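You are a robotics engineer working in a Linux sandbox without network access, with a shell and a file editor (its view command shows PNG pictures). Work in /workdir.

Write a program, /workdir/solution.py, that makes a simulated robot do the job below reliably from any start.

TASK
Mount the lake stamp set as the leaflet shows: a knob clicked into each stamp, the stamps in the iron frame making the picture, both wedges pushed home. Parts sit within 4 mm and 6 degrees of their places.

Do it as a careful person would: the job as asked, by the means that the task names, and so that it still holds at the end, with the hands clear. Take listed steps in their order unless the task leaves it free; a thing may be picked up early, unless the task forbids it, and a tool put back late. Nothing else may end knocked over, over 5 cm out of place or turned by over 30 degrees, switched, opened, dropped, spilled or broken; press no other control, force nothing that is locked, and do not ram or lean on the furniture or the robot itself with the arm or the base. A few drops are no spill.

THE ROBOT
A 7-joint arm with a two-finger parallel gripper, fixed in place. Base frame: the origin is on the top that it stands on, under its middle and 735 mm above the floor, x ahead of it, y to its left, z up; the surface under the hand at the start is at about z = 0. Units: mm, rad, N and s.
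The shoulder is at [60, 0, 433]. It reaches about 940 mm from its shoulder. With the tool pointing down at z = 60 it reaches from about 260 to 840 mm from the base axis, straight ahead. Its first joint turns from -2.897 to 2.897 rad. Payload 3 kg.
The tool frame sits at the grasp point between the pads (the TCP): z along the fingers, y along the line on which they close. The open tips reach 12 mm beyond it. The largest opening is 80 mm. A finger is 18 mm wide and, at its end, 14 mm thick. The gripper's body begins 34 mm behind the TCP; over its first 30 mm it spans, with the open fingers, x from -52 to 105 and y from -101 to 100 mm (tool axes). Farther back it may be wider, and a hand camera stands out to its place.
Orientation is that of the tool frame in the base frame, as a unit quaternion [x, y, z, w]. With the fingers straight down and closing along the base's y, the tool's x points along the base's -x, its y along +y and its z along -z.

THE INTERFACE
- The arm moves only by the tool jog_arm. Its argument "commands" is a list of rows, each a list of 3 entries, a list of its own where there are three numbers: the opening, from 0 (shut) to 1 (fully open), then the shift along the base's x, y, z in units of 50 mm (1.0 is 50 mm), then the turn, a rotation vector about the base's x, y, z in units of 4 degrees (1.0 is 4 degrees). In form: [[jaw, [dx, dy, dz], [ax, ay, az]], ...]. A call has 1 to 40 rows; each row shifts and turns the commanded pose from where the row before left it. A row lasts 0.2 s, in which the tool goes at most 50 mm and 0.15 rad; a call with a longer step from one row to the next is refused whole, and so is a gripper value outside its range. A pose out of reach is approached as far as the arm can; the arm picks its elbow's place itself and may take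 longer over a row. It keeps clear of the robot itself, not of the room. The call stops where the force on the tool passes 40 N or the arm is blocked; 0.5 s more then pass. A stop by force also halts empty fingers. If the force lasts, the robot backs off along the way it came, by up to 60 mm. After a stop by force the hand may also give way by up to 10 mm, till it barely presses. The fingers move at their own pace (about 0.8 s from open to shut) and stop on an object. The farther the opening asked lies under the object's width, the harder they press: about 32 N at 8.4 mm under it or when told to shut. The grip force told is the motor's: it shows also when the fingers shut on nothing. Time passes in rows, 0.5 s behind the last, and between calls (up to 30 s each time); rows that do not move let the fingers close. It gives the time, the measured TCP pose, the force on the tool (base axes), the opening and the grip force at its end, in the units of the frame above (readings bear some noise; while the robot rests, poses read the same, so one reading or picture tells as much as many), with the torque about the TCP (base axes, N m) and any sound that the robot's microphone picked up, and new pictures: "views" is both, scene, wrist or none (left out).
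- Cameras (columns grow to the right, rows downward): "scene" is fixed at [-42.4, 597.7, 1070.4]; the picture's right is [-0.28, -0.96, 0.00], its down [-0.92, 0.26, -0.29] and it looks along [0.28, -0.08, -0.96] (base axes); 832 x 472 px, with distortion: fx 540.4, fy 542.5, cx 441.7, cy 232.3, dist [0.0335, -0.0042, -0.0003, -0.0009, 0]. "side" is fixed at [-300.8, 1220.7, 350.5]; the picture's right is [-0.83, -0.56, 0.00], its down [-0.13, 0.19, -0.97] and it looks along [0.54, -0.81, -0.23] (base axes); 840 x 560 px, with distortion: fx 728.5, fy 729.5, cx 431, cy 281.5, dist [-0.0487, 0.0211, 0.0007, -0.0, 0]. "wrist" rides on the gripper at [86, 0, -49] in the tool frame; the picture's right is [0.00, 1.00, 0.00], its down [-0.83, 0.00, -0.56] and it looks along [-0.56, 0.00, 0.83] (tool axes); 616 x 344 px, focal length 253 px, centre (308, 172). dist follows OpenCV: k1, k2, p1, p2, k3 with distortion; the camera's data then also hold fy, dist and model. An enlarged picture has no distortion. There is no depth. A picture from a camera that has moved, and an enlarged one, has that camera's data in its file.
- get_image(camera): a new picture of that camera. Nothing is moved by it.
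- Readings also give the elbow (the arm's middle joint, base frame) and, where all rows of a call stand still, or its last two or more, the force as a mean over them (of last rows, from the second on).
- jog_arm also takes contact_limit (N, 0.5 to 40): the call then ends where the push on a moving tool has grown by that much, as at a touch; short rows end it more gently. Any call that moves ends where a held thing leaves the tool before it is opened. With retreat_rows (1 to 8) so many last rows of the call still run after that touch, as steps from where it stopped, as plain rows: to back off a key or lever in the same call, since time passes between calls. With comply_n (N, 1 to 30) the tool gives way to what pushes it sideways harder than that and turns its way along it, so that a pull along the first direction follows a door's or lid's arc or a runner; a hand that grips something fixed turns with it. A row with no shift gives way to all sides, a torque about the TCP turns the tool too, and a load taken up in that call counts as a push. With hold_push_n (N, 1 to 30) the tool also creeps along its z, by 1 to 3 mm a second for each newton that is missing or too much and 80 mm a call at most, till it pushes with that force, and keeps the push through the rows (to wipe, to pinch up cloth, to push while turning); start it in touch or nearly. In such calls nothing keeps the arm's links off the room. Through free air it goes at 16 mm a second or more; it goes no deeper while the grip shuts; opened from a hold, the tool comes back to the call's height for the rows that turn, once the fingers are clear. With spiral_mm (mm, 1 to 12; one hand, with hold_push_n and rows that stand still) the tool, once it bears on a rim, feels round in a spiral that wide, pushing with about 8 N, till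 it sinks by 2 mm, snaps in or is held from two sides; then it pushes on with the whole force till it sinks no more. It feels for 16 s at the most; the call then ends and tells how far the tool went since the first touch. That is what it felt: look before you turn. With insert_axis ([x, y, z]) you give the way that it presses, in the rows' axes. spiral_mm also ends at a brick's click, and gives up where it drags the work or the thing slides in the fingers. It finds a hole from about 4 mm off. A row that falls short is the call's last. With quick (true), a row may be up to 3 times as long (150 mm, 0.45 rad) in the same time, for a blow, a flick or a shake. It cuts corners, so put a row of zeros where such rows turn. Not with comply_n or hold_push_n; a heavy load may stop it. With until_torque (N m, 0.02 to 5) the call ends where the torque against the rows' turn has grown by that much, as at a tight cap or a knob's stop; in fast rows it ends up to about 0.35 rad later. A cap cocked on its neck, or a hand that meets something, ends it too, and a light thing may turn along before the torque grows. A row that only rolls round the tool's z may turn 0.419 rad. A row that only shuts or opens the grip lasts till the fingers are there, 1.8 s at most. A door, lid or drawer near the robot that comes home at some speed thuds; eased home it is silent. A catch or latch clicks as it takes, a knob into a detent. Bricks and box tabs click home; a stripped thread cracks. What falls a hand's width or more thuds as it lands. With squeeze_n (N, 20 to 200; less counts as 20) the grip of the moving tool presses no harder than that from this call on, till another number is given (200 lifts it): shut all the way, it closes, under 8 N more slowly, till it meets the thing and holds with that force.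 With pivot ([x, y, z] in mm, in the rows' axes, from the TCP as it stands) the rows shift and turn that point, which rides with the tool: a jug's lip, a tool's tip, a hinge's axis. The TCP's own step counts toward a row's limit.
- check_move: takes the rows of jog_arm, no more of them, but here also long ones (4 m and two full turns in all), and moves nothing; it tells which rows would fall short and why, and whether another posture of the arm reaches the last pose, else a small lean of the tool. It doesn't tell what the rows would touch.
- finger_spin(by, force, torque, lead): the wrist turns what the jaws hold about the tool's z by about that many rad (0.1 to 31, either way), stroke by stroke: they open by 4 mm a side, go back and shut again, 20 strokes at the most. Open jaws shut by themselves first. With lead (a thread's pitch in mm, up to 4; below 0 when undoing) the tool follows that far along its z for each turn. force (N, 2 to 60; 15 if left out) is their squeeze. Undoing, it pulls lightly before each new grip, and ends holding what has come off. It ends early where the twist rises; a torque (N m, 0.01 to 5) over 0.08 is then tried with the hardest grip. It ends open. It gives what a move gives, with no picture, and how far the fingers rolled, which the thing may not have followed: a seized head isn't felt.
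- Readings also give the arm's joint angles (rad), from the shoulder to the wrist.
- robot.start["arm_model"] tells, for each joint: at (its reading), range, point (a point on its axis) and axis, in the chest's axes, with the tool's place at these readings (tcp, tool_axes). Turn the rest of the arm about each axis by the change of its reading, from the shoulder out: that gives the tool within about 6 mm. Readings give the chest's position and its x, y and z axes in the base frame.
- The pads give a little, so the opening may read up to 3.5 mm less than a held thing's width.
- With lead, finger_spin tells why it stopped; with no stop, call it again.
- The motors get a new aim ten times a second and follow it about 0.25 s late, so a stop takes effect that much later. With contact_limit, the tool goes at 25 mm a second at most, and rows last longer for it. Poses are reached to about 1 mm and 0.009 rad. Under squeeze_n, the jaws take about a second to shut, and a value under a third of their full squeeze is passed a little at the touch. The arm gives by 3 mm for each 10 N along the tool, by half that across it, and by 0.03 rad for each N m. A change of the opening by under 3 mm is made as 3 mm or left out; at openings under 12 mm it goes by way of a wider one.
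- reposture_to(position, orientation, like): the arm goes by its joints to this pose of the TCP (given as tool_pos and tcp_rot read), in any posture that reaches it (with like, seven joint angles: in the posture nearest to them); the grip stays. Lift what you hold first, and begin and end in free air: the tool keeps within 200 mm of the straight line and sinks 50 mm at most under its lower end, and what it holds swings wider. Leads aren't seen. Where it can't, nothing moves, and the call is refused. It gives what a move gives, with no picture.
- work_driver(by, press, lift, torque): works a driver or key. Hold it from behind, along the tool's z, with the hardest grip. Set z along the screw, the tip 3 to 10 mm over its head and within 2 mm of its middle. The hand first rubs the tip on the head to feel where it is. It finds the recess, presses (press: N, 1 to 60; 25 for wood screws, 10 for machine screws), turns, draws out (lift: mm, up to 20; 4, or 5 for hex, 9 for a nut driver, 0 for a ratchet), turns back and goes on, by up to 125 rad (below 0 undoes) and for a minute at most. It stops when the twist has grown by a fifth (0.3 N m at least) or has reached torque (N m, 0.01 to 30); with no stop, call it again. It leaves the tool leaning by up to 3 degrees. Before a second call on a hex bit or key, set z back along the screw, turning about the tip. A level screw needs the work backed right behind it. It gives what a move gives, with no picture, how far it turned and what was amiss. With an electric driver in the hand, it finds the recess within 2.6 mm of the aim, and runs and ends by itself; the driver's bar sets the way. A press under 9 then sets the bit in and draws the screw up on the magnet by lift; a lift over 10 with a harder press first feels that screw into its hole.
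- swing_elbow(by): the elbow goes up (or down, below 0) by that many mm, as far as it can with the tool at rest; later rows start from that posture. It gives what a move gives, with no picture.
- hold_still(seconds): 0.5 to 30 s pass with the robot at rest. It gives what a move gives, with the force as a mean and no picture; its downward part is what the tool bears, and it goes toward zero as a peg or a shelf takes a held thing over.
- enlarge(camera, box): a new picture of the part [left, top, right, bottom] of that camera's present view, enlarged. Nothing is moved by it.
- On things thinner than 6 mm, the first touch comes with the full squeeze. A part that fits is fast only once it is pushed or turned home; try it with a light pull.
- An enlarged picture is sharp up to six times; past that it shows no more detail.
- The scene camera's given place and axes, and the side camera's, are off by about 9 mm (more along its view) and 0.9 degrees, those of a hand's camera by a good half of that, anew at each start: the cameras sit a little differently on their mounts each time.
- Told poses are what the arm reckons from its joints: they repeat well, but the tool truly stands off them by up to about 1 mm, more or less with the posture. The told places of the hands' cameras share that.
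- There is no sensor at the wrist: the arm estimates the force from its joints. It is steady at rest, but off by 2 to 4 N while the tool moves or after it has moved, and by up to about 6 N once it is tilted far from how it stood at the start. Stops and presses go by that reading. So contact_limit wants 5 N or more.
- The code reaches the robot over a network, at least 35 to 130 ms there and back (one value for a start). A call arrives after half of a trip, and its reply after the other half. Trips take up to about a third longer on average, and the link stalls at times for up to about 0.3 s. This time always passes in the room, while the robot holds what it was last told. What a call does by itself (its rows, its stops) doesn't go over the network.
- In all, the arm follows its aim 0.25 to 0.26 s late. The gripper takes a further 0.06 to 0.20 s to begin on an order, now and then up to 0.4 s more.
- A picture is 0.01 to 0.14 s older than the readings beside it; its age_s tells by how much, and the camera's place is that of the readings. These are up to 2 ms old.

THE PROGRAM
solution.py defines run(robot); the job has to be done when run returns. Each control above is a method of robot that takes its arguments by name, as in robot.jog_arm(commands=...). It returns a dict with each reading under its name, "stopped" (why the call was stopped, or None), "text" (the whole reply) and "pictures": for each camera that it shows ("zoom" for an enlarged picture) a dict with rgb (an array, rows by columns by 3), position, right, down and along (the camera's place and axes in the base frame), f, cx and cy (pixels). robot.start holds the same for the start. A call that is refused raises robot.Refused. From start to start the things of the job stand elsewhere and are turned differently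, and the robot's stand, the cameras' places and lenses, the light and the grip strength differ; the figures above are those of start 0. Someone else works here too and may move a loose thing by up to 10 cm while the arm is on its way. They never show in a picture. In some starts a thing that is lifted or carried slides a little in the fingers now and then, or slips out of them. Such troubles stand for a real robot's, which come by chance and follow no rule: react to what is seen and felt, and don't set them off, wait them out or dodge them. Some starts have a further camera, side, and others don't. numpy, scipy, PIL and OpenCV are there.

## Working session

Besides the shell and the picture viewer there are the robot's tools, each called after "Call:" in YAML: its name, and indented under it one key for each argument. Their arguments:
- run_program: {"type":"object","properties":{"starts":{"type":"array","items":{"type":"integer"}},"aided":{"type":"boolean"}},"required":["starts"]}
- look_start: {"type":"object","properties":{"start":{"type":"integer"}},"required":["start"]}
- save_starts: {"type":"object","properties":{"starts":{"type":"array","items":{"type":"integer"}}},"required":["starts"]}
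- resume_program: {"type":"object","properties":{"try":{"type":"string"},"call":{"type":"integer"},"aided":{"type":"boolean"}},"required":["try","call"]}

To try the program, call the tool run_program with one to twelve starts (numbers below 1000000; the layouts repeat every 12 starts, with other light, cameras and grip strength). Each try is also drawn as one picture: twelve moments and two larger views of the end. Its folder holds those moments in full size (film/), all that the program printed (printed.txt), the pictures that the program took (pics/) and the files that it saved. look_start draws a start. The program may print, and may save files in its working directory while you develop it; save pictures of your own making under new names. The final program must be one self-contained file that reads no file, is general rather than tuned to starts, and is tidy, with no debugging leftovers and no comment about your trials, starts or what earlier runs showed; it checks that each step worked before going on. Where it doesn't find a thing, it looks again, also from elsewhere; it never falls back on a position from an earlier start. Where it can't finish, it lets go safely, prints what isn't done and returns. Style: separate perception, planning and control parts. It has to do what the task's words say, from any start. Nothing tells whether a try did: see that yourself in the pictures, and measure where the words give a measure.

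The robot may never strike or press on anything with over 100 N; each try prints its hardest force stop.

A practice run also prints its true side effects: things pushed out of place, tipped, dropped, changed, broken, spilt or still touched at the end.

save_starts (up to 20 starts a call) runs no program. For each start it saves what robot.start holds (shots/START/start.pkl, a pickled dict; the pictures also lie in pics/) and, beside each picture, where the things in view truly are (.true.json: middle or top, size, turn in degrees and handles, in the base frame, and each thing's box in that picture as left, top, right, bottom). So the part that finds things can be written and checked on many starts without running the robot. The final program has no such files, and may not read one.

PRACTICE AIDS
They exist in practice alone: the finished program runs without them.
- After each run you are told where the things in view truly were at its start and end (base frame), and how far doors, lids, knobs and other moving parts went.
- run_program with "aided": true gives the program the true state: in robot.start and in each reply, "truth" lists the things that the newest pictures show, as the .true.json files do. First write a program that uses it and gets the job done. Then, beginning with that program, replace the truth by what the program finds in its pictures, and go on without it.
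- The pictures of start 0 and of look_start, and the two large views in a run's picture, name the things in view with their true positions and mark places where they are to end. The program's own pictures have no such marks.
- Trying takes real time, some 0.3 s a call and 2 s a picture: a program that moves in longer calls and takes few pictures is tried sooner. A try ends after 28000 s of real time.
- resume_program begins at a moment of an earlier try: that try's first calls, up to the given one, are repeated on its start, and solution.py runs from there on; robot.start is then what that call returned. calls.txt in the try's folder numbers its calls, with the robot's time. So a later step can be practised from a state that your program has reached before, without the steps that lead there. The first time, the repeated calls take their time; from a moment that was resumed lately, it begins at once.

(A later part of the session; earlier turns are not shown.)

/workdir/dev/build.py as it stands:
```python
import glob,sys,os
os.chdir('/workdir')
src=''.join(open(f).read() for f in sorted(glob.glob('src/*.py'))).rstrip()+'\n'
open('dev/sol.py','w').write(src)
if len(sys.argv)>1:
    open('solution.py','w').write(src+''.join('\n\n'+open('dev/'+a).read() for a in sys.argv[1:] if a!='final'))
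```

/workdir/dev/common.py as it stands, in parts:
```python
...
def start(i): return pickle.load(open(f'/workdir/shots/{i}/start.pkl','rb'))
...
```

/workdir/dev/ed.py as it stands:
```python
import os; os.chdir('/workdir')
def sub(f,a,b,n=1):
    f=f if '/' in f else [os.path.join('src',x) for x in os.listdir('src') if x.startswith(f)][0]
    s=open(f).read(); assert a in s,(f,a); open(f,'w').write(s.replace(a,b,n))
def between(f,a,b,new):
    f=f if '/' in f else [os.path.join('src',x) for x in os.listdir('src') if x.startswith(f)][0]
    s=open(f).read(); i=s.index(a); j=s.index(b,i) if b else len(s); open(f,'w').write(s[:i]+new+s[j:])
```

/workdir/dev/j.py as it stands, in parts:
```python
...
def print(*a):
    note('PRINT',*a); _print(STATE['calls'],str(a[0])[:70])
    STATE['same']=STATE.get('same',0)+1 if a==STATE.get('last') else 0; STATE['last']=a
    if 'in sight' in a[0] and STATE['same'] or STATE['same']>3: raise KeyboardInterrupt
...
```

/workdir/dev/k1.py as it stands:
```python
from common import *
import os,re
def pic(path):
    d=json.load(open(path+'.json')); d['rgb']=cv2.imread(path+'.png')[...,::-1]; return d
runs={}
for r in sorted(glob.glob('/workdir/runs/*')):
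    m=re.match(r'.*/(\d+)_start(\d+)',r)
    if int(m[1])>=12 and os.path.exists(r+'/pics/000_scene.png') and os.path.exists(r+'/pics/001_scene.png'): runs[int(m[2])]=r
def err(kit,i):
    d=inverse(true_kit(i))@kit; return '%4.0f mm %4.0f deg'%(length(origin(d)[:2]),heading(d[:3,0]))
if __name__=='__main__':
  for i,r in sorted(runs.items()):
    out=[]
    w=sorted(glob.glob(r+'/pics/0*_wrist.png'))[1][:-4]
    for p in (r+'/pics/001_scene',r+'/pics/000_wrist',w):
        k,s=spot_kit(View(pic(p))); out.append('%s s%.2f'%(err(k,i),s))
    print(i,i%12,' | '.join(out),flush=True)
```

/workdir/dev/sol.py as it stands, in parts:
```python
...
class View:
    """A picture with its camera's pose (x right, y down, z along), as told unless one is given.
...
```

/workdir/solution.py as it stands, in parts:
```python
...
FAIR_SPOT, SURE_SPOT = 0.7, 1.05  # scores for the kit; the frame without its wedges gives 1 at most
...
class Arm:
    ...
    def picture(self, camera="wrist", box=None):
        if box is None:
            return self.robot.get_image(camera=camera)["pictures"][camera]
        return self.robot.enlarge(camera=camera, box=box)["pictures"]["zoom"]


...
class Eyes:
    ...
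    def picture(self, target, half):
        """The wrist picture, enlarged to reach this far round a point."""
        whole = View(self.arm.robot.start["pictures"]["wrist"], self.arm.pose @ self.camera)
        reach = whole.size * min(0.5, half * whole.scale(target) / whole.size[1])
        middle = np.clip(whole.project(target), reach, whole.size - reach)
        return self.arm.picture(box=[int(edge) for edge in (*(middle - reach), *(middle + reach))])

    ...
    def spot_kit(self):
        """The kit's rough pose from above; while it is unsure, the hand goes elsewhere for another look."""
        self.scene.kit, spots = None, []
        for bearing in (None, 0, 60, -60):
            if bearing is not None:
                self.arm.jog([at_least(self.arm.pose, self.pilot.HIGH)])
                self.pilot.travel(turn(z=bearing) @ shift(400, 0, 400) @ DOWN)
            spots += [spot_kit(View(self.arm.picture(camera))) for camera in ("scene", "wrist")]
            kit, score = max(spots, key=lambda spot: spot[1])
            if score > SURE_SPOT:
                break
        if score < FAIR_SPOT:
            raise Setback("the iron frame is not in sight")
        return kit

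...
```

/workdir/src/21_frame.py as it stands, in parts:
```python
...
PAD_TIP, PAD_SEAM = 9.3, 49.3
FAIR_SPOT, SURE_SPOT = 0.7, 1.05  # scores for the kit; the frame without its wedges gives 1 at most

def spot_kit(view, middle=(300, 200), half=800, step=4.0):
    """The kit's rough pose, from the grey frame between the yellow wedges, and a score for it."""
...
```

Call:
run_program:
  starts: [105,106,100,98]
  aided: true

```text
start 105: the program ran to its end; ended at 160 s after 101 calls; force stops 0; side effects: none; picture: runs/050_start105/film.png
truly, at the start (base frame, mm): treetop stamp middle [215.0, 705.0, 16.0], turned -90.0 degrees; cloud stamp middle [98.0, 735.0, 16.0], turned 87.0 degrees; bird stamp middle [116.0, 232.0, 16.0], turned 4.0 degrees; trunk stamp middle [220.0, 260.0, 16.0], turned -82.0 degrees; hillside stamp middle [39.0, 507.0, 10.0], turned -32.0 degrees; peak stamp middle [331.0, 702.0, 16.0], turned -175.0 degrees; ripple stamp middle [220.0, 160.0, 16.0], turned -180.0 degrees; shore stamp middle [77.0, 323.0, 14.0], turned -74.0 degrees; bay stamp middle [298.0, 611.0, 16.0], turned -38.0 degrees; short wedge middle [383.0, 215.0, 39.0], turned -90.0 degrees; long wedge middle [133.0, 430.0, 39.0], turned -90.0 degrees; stamp knob middle [218.0, 558.0, 13.0], turned -114.0 degrees; stamp knob middle [317.0, 789.0, 8.0], turned 85.0 degrees; stamp knob middle [352.0, 386.0, 13.0], turned -110.0 degrees; stamp knob middle [375.0, 504.0, 13.0], turned -5.0 degrees; stamp knob middle [423.0, 668.0, 11.0], turned -32.0 degrees
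truly, at the end (base frame, mm): treetop stamp middle [215.0, 705.0, 16.0], turned -90.0 degrees; cloud stamp middle [98.0, 735.0, 16.0], turned 87.0 degrees; bird stamp middle [116.0, 232.0, 16.0], turned 4.0 degrees; trunk stamp middle [220.0, 260.0, 16.0], turned -82.0 degrees; hillside stamp middle [39.0, 507.0, 10.0], turned -32.0 degrees; peak stamp middle [331.0, 702.0, 16.0], turned -175.0 degrees; ripple stamp middle [220.0, 160.0, 16.0], turned -180.0 degrees; shore stamp middle [77.0, 323.0, 14.0], turned -74.0 degrees; bay stamp middle [298.0, 611.0, 16.0], turned -38.0 degrees; short wedge middle [383.0, 215.0, 39.0], turned -90.0 degrees; long wedge middle [133.0, 430.0, 39.0], turned -90.0 degrees; stamp knob middle [218.0, 558.0, 13.0], turned -114.0 degrees; stamp knob middle [317.0, 789.0, 8.0], turned 85.0 degrees; stamp knob middle [352.0, 386.0, 13.0], turned -110.0 degrees; stamp knob middle [375.0, 504.0, 13.0], turned -5.0 degrees; stamp knob middle [423.0, 668.0, 11.0], turned -32.0 degrees
  0.59 [264. 472.] 9;  0.97 [276. 428.] -96;  1.19 [240. 428.] -90;  0.61 [1032.  820.] 90;KIT [255.4 430.3   1.1] -90.1
  0.93 [240. 428.] -90;  1.18 [248. 428.] -87;  1.20 [240. 428.] -90;  0.62 [1032.  816.] 90;  0.65 [248. 428.] -90;  1.15 [264. 416.] -90;  1.18 [240. 428.] -90;  0.76 [-120. -532.] 0;KIT [255.4 430.1   0.9] -90.2

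start 106: the program ran to its end; ended at 148 s after 96 calls; force stops 0; side effects: none; picture: runs/050_start106/film.png
truly, at the start (base frame, mm): treetop stamp middle [760.0, 300.0, 16.0], turned -62.0 degrees; cloud stamp middle [656.0, 442.0, 15.0], turned 146.0 degrees; bird stamp middle [237.0, -25.0, 16.0], turned 135.0 degrees; trunk stamp middle [373.0, -23.0, 16.0], turned 72.0 degrees; hillside stamp middle [368.0, 204.0, 14.0], turned -177.0 degrees; peak stamp middle [647.0, 33.0, 16.0], turned 48.0 degrees; ripple stamp middle [304.0, -78.0, 16.0], turned 135.0 degrees; shore stamp middle [258.0, 179.0, 10.0], turned 98.0 degrees; bay stamp middle [624.0, 197.0, 16.0], turned 102.0 degrees; short wedge middle [458.0, -154.0, 39.0], turned -135.0 degrees; long wedge middle [433.0, 175.0, 39.0], turned -135.0 degrees; stamp knob middle [615.0, -6.0, 13.0], turned -50.0 degrees; stamp knob middle [729.0, 177.0, 13.0], turned 95.0 degrees; stamp knob middle [687.0, 207.0, 13.0], turned -168.0 degrees; stamp knob middle [663.0, 130.0, 13.0], turned 41.0 degrees; stamp knob middle [670.0, 290.0, 13.0], turned 95.0 degrees
truly, at the end (base frame, mm): treetop stamp middle [760.0, 300.0, 16.0], turned -62.0 degrees; cloud stamp middle [656.0, 442.0, 15.0], turned 146.0 degrees; bird stamp middle [237.0, -25.0, 16.0], turned 135.0 degrees; trunk stamp middle [373.0, -23.0, 16.0], turned 72.0 degrees; hillside stamp middle [368.0, 204.0, 14.0], turned -177.0 degrees; peak stamp middle [647.0, 33.0, 16.0], turned 48.0 degrees; ripple stamp middle [304.0, -78.0, 16.0], turned 135.0 degrees; shore stamp middle [258.0, 179.0, 10.0], turned 98.0 degrees; bay stamp middle [624.0, 197.0, 16.0], turned 102.0 degrees; short wedge middle [458.0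, -154.0, 39.0], turned -135.0 degrees; long wedge middle [433.0, 175.0, 39.0], turned -135.0 degrees; stamp knob middle [615.0, -6.0, 13.0], turned -50.0 degrees; stamp knob middle [729.0, 177.0, 13.0], turned 95.0 degrees; stamp knob middle [687.0, 207.0, 13.0], turned -168.0 degrees; stamp knob middle [663.0, 130.0, 13.0], turned 41.0 degrees; stamp knob middle [670.0, 290.0, 13.0], turned 95.0 degrees
  0.87 [512.  60.] -135;  1.37 [520.  96.] -135;KIT [519.7  88.2   0.7] -135.0
  0.66 [512.  60.] -135;  1.50 [520.  96.] -135;  0.66 [512.  60.] -135;  1.43 [520.  96.] -135;  1.17 [512.  60.] -135;  0.76 [516. 100.] -132;  1.17 [512.  60.] -135;  0.63 [-120. -532.] 0;KIT [519.7  88.4   0.8] -135.1

start 100: the program ran to its end; ended at 155 s after 96 calls; force stops 0; side effects: none; picture: runs/050_start100/film.png
truly, at the start (base frame, mm): treetop stamp middle [215.0, 755.0, 16.0], turned -90.0 degrees; cloud stamp middle [69.0, 761.0, 13.0], turned 123.0 degrees; bird stamp middle [152.0, 279.0, 16.0], turned -16.0 degrees; trunk stamp middle [389.0, 147.0, 16.0], turned -103.0 degrees; hillside stamp middle [155.0, 634.0, 16.0], turned -86.0 degrees; peak stamp middle [300.0, 691.0, 16.0], turned 12.0 degrees; ripple stamp middle [220.0, 210.0, 16.0], turned -180.0 degrees; shore stamp middle [71.0, 298.0, 14.0], turned -54.0 degrees; bay stamp middle [275.0, 791.0, 16.0], turned -71.0 degrees; short wedge middle [383.0, 265.0, 39.0], turned -90.0 degrees; long wedge middle [133.0, 480.0, 39.0], turned -90.0 degrees; stamp knob middle [236.0, 692.0, 13.0], turned -100.0 degrees; stamp knob middle [261.0, 597.0, 13.0], turned 18.0 degrees; stamp knob middle [346.0, 752.0, 13.0], turned -85.0 degrees; stamp knob middle [365.0, 532.0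, 13.0], turned -68.0 degrees; stamp knob middle [351.0, 708.0, 13.0], turned -49.0 degrees
truly, at the end (base frame, mm): treetop stamp middle [215.0, 755.0, 16.0], turned -90.0 degrees; cloud stamp middle [69.0, 761.0, 13.0], turned 123.0 degrees; bird stamp middle [152.0, 279.0, 16.0], turned -16.0 degrees; trunk stamp middle [389.0, 147.0, 16.0], turned -103.0 degrees; hillside stamp middle [155.0, 634.0, 16.0], turned -86.0 degrees; peak stamp middle [300.0, 691.0, 16.0], turned 12.0 degrees; ripple stamp middle [220.0, 210.0, 16.0], turned -180.0 degrees; shore stamp middle [71.0, 298.0, 14.0], turned -54.0 degrees; bay stamp middle [275.0, 791.0, 16.0], turned -71.0 degrees; short wedge middle [383.0, 265.0, 39.0], turned -90.0 degrees; long wedge middle [133.0, 480.0, 39.0], turned -90.0 degrees; stamp knob middle [236.0, 692.0, 13.0], turned -100.0 degrees; stamp knob middle [261.0, 597.0, 13.0], turned 18.0 degrees; stamp knob middle [346.0, 752.0, 13.0], turned -85.0 degrees; stamp knob middle [365.0, 532.0, 13.0], turned -68.0 degrees; stamp knob middle [351.0, 708.0, 13.0], turned -49.0 degrees
  1.51 [252. 476.] -90;  0.70 [264. 480.] -90;KIT [255.1 480.3   1.1] -90.0
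  1.52 [252. 476.] -90;  1.44 [252. 480.] -87;  1.50 [252. 476.] -90;  0.53 [1032. -508.] 90;  1.52 [252. 476.] -90;  1.33 [256. 480.] -87;  1.50 [252. 476.] -90;  0.58 [-120. -532.] 0;KIT [255.2 480.5   1. ] -90.0

start 98: the program ran to its end; ended at 146 s after 96 calls; force stops 0; side effects: none; picture: runs/050_start98/film.png
truly, at the start (base frame, mm): treetop stamp middle [333.0, 681.0, 15.0], turned 132.0 degrees; cloud stamp middle [244.0, 600.0, 16.0], turned 6.0 degrees; bird stamp middle [185.0, 50.0, 16.0], turned -180.0 degrees; trunk stamp middle [268.0, 145.0, 16.0], turned -126.0 degrees; hillside stamp middle [119.0, 484.0, 14.0], turned 52.0 degrees; peak stamp middle [339.0, 537.0, 16.0], turned 119.0 degrees; ripple stamp middle [270.0, 60.0, 16.0], turned -180.0 degrees; shore stamp middle [186.0, 200.0, 16.0], turned 174.0 degrees; bay stamp middle [261.0, 529.0, 16.0], turned 15.0 degrees; short wedge middle [433.0, 115.0, 39.0], turned -90.0 degrees; long wedge middle [183.0, 330.0, 39.0], turned -90.0 degrees; stamp knob middle [312.0, 612.0, 13.0], turned 45.0 degrees; stamp knob middle [456.0, 630.0, 13.0], turned 134.0 degrees; stamp knob middle [434.0, 302.0, 13.0], turned 45.0 degrees; stamp knob middle [455.0, 521.0, 13.0], turned 141.0 degrees; stamp knob middle [365.0, 603.0, 13.0], turned 136.0 degrees
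truly, at the end (base frame, mm): treetop stamp middle [333.0, 681.0, 15.0], turned 132.0 degrees; cloud stamp middle [244.0, 600.0, 16.0], turned 6.0 degrees; bird stamp middle [185.0, 50.0, 16.0], turned -180.0 degrees; trunk stamp middle [268.0, 145.0, 16.0], turned -126.0 degrees; hillside stamp middle [119.0, 484.0, 14.0], turned 52.0 degrees; peak stamp middle [339.0, 537.0, 16.0], turned 119.0 degrees; ripple stamp middle [270.0, 60.0, 16.0], turned -180.0 degrees; shore stamp middle [186.0, 200.0, 16.0], turned 174.0 degrees; bay stamp middle [261.0, 529.0, 16.0], turned 15.0 degrees; short wedge middle [433.0, 115.0, 39.0], turned -90.0 degrees; long wedge middle [183.0, 330.0, 39.0], turned -90.0 degrees; stamp knob middle [312.0, 612.0, 13.0], turned 45.0 degrees; stamp knob middle [456.0, 630.0, 13.0], turned 134.0 degrees; stamp knob middle [434.0, 302.0, 13.0], turned 45.0 degrees; stamp knob middle [455.0, 521.0, 13.0], turned 141.0 degrees; stamp knob middle [365.0, 603.0, 13.0], turned 136.0 degrees
  1.53 [320. 312.] -87;  0.46 [544. 176.] -78;KIT [304.6 329.3   0.2] -90.2
  1.53 [320. 312.] -87;  1.53 [304. 324.] -90;  1.53 [320. 312.] -87;  0.73 [308. 324.] -90;  1.11 [324. 316.] -90;  1.24 [304. 328.] -87;  1.52 [320. 312.] -87;  0.69 [ 136. -412.] -15;KIT [304.5 329.3   0.3] -90.0
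```

Call:
save_starts:
  starts: [500,501,502,503,504,505,506,507,508,509,510,511,512,513,514,515,516,517,518,519]

```text
shots/500: start.pkl, pics/000_scene.true.json, pics/000_wrist.true.json, pics/000_side.true.json
shots/501: start.pkl, pics/000_scene.true.json, pics/000_wrist.true.json, pics/000_side.true.json
shots/502: start.pkl, pics/000_scene.true.json, pics/000_wrist.true.json, pics/000_side.true.json
shots/503: start.pkl, pics/000_scene.true.json, pics/000_wrist.true.json, pics/000_side.true.json
shots/504: start.pkl, pics/000_scene.true.json, pics/000_wrist.true.json, pics/000_side.true.json
shots/505: start.pkl, pics/000_scene.true.json, pics/000_wrist.true.json, pics/000_side.true.json
shots/506: start.pkl, pics/000_scene.true.json, pics/000_wrist.true.json, pics/000_side.true.json
shots/507: start.pkl, pics/000_scene.true.json, pics/000_wrist.true.json, pics/000_side.true.json
shots/508: start.pkl, pics/000_scene.true.json, pics/000_wrist.true.json, pics/000_side.true.json
shots/509: start.pkl, pics/000_scene.true.json, pics/000_wrist.true.json, pics/000_side.true.json
shots/510: start.pkl, pics/000_scene.true.json, pics/000_wrist.true.json, pics/000_side.true.json
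shots/511: start.pkl, pics/000_scene.true.json, pics/000_wrist.true.json, pics/000_side.true.json
shots/512: start.pkl, pics/000_scene.true.json, pics/000_wrist.true.json, pics/000_side.true.json
shots/513: start.pkl, pics/000_scene.true.json, pics/000_wrist.true.json, pics/000_side.true.json
shots/514: start.pkl, pics/000_scene.true.json, pics/000_wrist.true.json, pics/000_side.true.json
shots/515: start.pkl, pics/000_scene.true.json, pics/000_wrist.true.json, pics/000_side.true.json
shots/516: start.pkl, pics/000_scene.true.json, pics/000_wrist.true.json, pics/000_side.true.json
shots/517: start.pkl, pics/000_scene.true.json, pics/000_wrist.true.json, pics/000_side.true.json
shots/518: start.pkl, pics/000_scene.true.json, pics/000_wrist.true.json, pics/000_side.true.json
shots/519: start.pkl, pics/000_scene.true.json, pics/000_wrist.true.json, pics/000_side.true.json
```

Call:
save_starts:
  starts: [525,537,549,561,573,526,538,550,562,574,529,541,553,565,531,543,555,567,532,544]

```text
shots/525: start.pkl, pics/000_scene.true.json, pics/000_wrist.true.json, pics/000_side.true.json
shots/537: start.pkl, pics/000_scene.true.json, pics/000_wrist.true.json, pics/000_side.true.json
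shots/549: start.pkl, pics/000_scene.true.json, pics/000_wrist.true.json, pics/000_side.true.json
shots/561: start.pkl, pics/000_scene.true.json, pics/000_wrist.true.json, pics/000_side.true.json
shots/573: start.pkl, pics/000_scene.true.json, pics/000_wrist.true.json, pics/000_side.true.json
shots/526: start.pkl, pics/000_scene.true.json, pics/000_wrist.true.json, pics/000_side.true.json
shots/538: start.pkl, pics/000_scene.true.json, pics/000_wrist.true.json, pics/000_side.true.json
shots/550: start.pkl, pics/000_scene.true.json, pics/000_wrist.true.json, pics/000_side.true.json
shots/562: start.pkl, pics/000_scene.true.json, pics/000_wrist.true.json, pics/000_side.true.json
shots/574: start.pkl, pics/000_scene.true.json, pics/000_wrist.true.json, pics/000_side.true.json
shots/529: start.pkl, pics/000_scene.true.json, pics/000_wrist.true.json, pics/000_side.true.json
shots/541: start.pkl, pics/000_scene.true.json, pics/000_wrist.true.json, pics/000_side.true.json
shots/553: start.pkl, pics/000_scene.true.json, pics/000_wrist.true.json, pics/000_side.true.json
shots/565: start.pkl, pics/000_scene.true.json, pics/000_wrist.true.json, pics/000_side.true.json
shots/531: start.pkl, pics/000_scene.true.json, pics/000_wrist.true.json, pics/000_side.true.json
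shots/543: start.pkl, pics/000_scene.true.json, pics/000_wrist.true.json, pics/000_side.true.json
shots/555: start.pkl, pics/000_scene.true.json, pics/000_wrist.true.json, pics/000_side.true.json
shots/567: start.pkl, pics/000_scene.true.json, pics/000_wrist.true.json, pics/000_side.true.json
shots/532: start.pkl, pics/000_scene.true.json, pics/000_wrist.true.json, pics/000_side.true.json
shots/544: start.pkl, pics/000_scene.true.json, pics/000_wrist.true.json, pics/000_side.true.json
```

```bash
cd /workdir/dev; sed -i 's/^FAIR_SPOT, SURE_SPOT = 0.7, 1.05/FAIR_SPOT, SURE_SPOT = 0.8, 1.05/' ../src/21_frame.py; python3 build.py; cat > k4.py <<'E'
from k1 import *
cv2.setNumThreads(1)
part=int(sys.argv[1])
for n,i in enumerate(sorted(int(x) for x in os.listdir('/workdir/shots') if int(x)>=500)):
    if n%2!=part: continue
    P=start(i)['pictures']
    sp=[spot_kit(View(P[c])) for c in ('scene','wrist')]
    k,s=max(sp,key=lambda x:x[1])
    print(i,err(k,i),'%.2f'%s,'SURE' if s>SURE_SPOT else 'again',' | '.join('%s s%.2f'%(err(k,i),s) for k,s in sp),flush=True)
E
(python3 k4.py 0 > k20.txt & python3 k4.py 1 > k21.txt; wait); cat k20.txt k21.txt | sort -k6,6n | head -6; echo; cat k20.txt k21.txt | sort -k2,2nr | head -4;  cat k20.txt k21.txt | awk '{print $4}' | sort | uniq -c
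```

```text
507   12 mm   -0 deg 1.19 SURE   12 mm   -0 deg s1.19 |    7 mm   -0 deg s1.15
512    9 mm   -0 deg 1.20 SURE   19 mm   -0 deg s1.18 |    9 mm   -0 deg s1.20
531    9 mm    3 deg 1.29 SURE    9 mm    3 deg s1.29 |  881 mm -171 deg s0.56
565    9 mm   -0 deg 1.29 SURE   20 mm   -0 deg s1.24 |    9 mm   -0 deg s1.29
505    7 mm   -0 deg 1.30 SURE   16 mm   -0 deg s0.74 |    7 mm   -0 deg s1.30
537    7 mm   -0 deg 1.31 SURE    2 mm   -0 deg s1.30 |    7 mm   -0 deg s1.31

567   37 mm   -0 deg 1.47 SURE   37 mm   -0 deg s1.47 |  720 mm  108 deg s0.40
525   28 mm   -0 deg 1.40 SURE   28 mm   -0 deg s1.40 |  296 mm    3 deg s0.51
517   27 mm   -0 deg 1.56 SURE   27 mm   -0 deg s1.56 |    7 mm   -0 deg s1.33
538   27 mm    3 deg 1.43 SURE   27 mm    3 deg s1.43 |    7 mm    3 deg s1.43
     37 -0
      3 3
```

```bash
cd /workdir/dev; cat > _e.py <<'E'
from ed import *
sub('64_','''            spots += [spot_kit(View(self.arm.picture(camera))) for camera in ("scene", "wrist")]
            kit, score = max(spots, key=lambda spot: spot[1])
            if score > SURE_SPOT:
                break
        if score < FAIR_SPOT:
''','''            for camera in ("wrist", "scene"):
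                kit, score = spot_kit(View(self.arm.picture(camera)))
                if score > SURE_SPOT:
                    return kit
                spots.append((kit, score))
        kit, score = max(spots, key=lambda spot: spot[1])
        if score < FAIR_SPOT:
''')
E
python3 _e.py; python3 build.py final; cd ..; python3 -c "import solution"; awk 'length>118' solution.py | wc -l; grep -n "def spot_kit(self" -A19 solution.py; grep -n "def travel" -A52 solution.py; rm -rf __pycache__
```

```text
0
1941:    def spot_kit(self):
1942-        """The kit's rough pose from above; while it is unsure, the hand goes elsewhere for another look."""
1943-        self.scene.kit, spots = None, []
1944-        for bearing in (None, 0, 60, -60):
1945-            if bearing is not None:
1946-                self.arm.jog([at_least(self.arm.pose, self.pilot.HIGH)])
1947-                self.pilot.travel(turn(z=bearing) @ shift(400, 0, 400) @ DOWN)
1948-            for camera in ("wrist", "scene"):
1949-                kit, score = spot_kit(View(self.arm.picture(camera)))
1950-                if score > SURE_SPOT:
1951-                    return kit
1952-                spots.append((kit, score))
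1953-        kit, score = max(spots, key=lambda spot: spot[1])
1954-        if score < FAIR_SPOT:
1955-            raise Setback("the iron frame is not in sight")
1956-        return kit
1957-
1958-    def find_kit(self):
1959-        """Spots the kit, then measures it and the hand camera's mount from close by."""
1960-        kit = self.spot_kit()
1831:    def travel(self, goal, *onward):
1832-        """Goes to a pose in free air, in a posture that can go on through the onward poses."""
1833-        arm, obstacles = self.arm, self.scene.obstacles()
1834-        if self.chain.is_overturned(arm.joints):
1835-            self.right_wrist(goal)
1836-        for remedy in (None, self.draw_out, arm.raise_elbow, lambda: self.change_posture(goal)):
1837-            if remedy:
1838-                remedy()
1839-            found = routes(self.chain, arm.pose, arm.joints, goal, self.body, obstacles)
1840-            for route in itertools.islice(found, 2):
1841-                if arm.can_follow([*route, *onward]):
1842-                    arm.move(*route)
1843-                    return
1844-        raise Setback("the arm finds no way there")
1845-
1846-    def draw_out(self):
1847-        """Moves to where the arm has more freedom: off its stand, or in from full stretch."""
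1848-        arm, start = self.arm, self.arm.pose
1849-        step = unit(origin(start)[:2]) * np.clip(480 - length(origin(start)[:2]), -130, 130)
1850-        for share, rise in ((1, 100), (1, 40), (0.5, 10)):
1851-            goal = moved(start, (*share * step, min(rise, self.HIGH - start[2, 3])))
1852-            if is_clear(np.array([start, goal]), self.body, self.scene.obstacles()) and arm.can_follow([goal]):
1853-                return arm.move(goal)
1854-
1855-    def change_posture(self, goal):
1856-        """Goes by the joints, high above everything, to the usual posture: over a goal, or nearby."""
1857-        arm = self.arm
1858-        arm.jog([at_least(arm.pose, self.HIGH)])
1859-        poses = at_least([goal, turn(z=heading(origin(arm.pose))) @ shift(420) @ DOWN], self.HIGH)
1860-        for pose, joints, strain in zip(poses, *self.chain.solve(poses)):
1861-            swing = self.chain.forward(np.linspace(arm.joints, joints, 30))[0]
1862-            room = clearance(swing[:, None] @ self.body, self.scene.obstacles()).min()
1863-            if np.isfinite(strain) and room > 15 and arm.reposture(pose, joints):
1864-                return
1865-
1866-    def right_wrist(self, goal):
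1867-        """Leans the hand outwards, from where a wrist that has turned over can change its posture."""
1868-        self.draw_out()
1869-        start = self.arm.pose
1870-        outwards = unit(1.3 * unit(origin(start) * (1, 1, 0)) - (0, 0, 1))
1871-        twist = unit(np.cross(start[:3, 2], outwards)) * np.degrees(np.arccos(start[:3, 2] @ outwards))
1872-        leaning = at_least(turned(start, twist, origin(start)), self.HIGH)
1873-        if is_clear(np.array([start, leaning]), self.body, self.scene.obstacles()):
1874-            self.arm.jog([leaning])
1875-            self.change_posture(goal)
1876-
1877-    def take_viewpoint(self, poses, costs):
1878-        """Goes to the easiest of these poses."""
1879-        choice = easiest(self.chain, np.array(poses), np.array(costs), self.arm.joints, self.body,
1880-                         self.scene.obstacles())
1881-        for pose in choice[:3]:
1882-            try:
1883-                return self.travel(pose)
```

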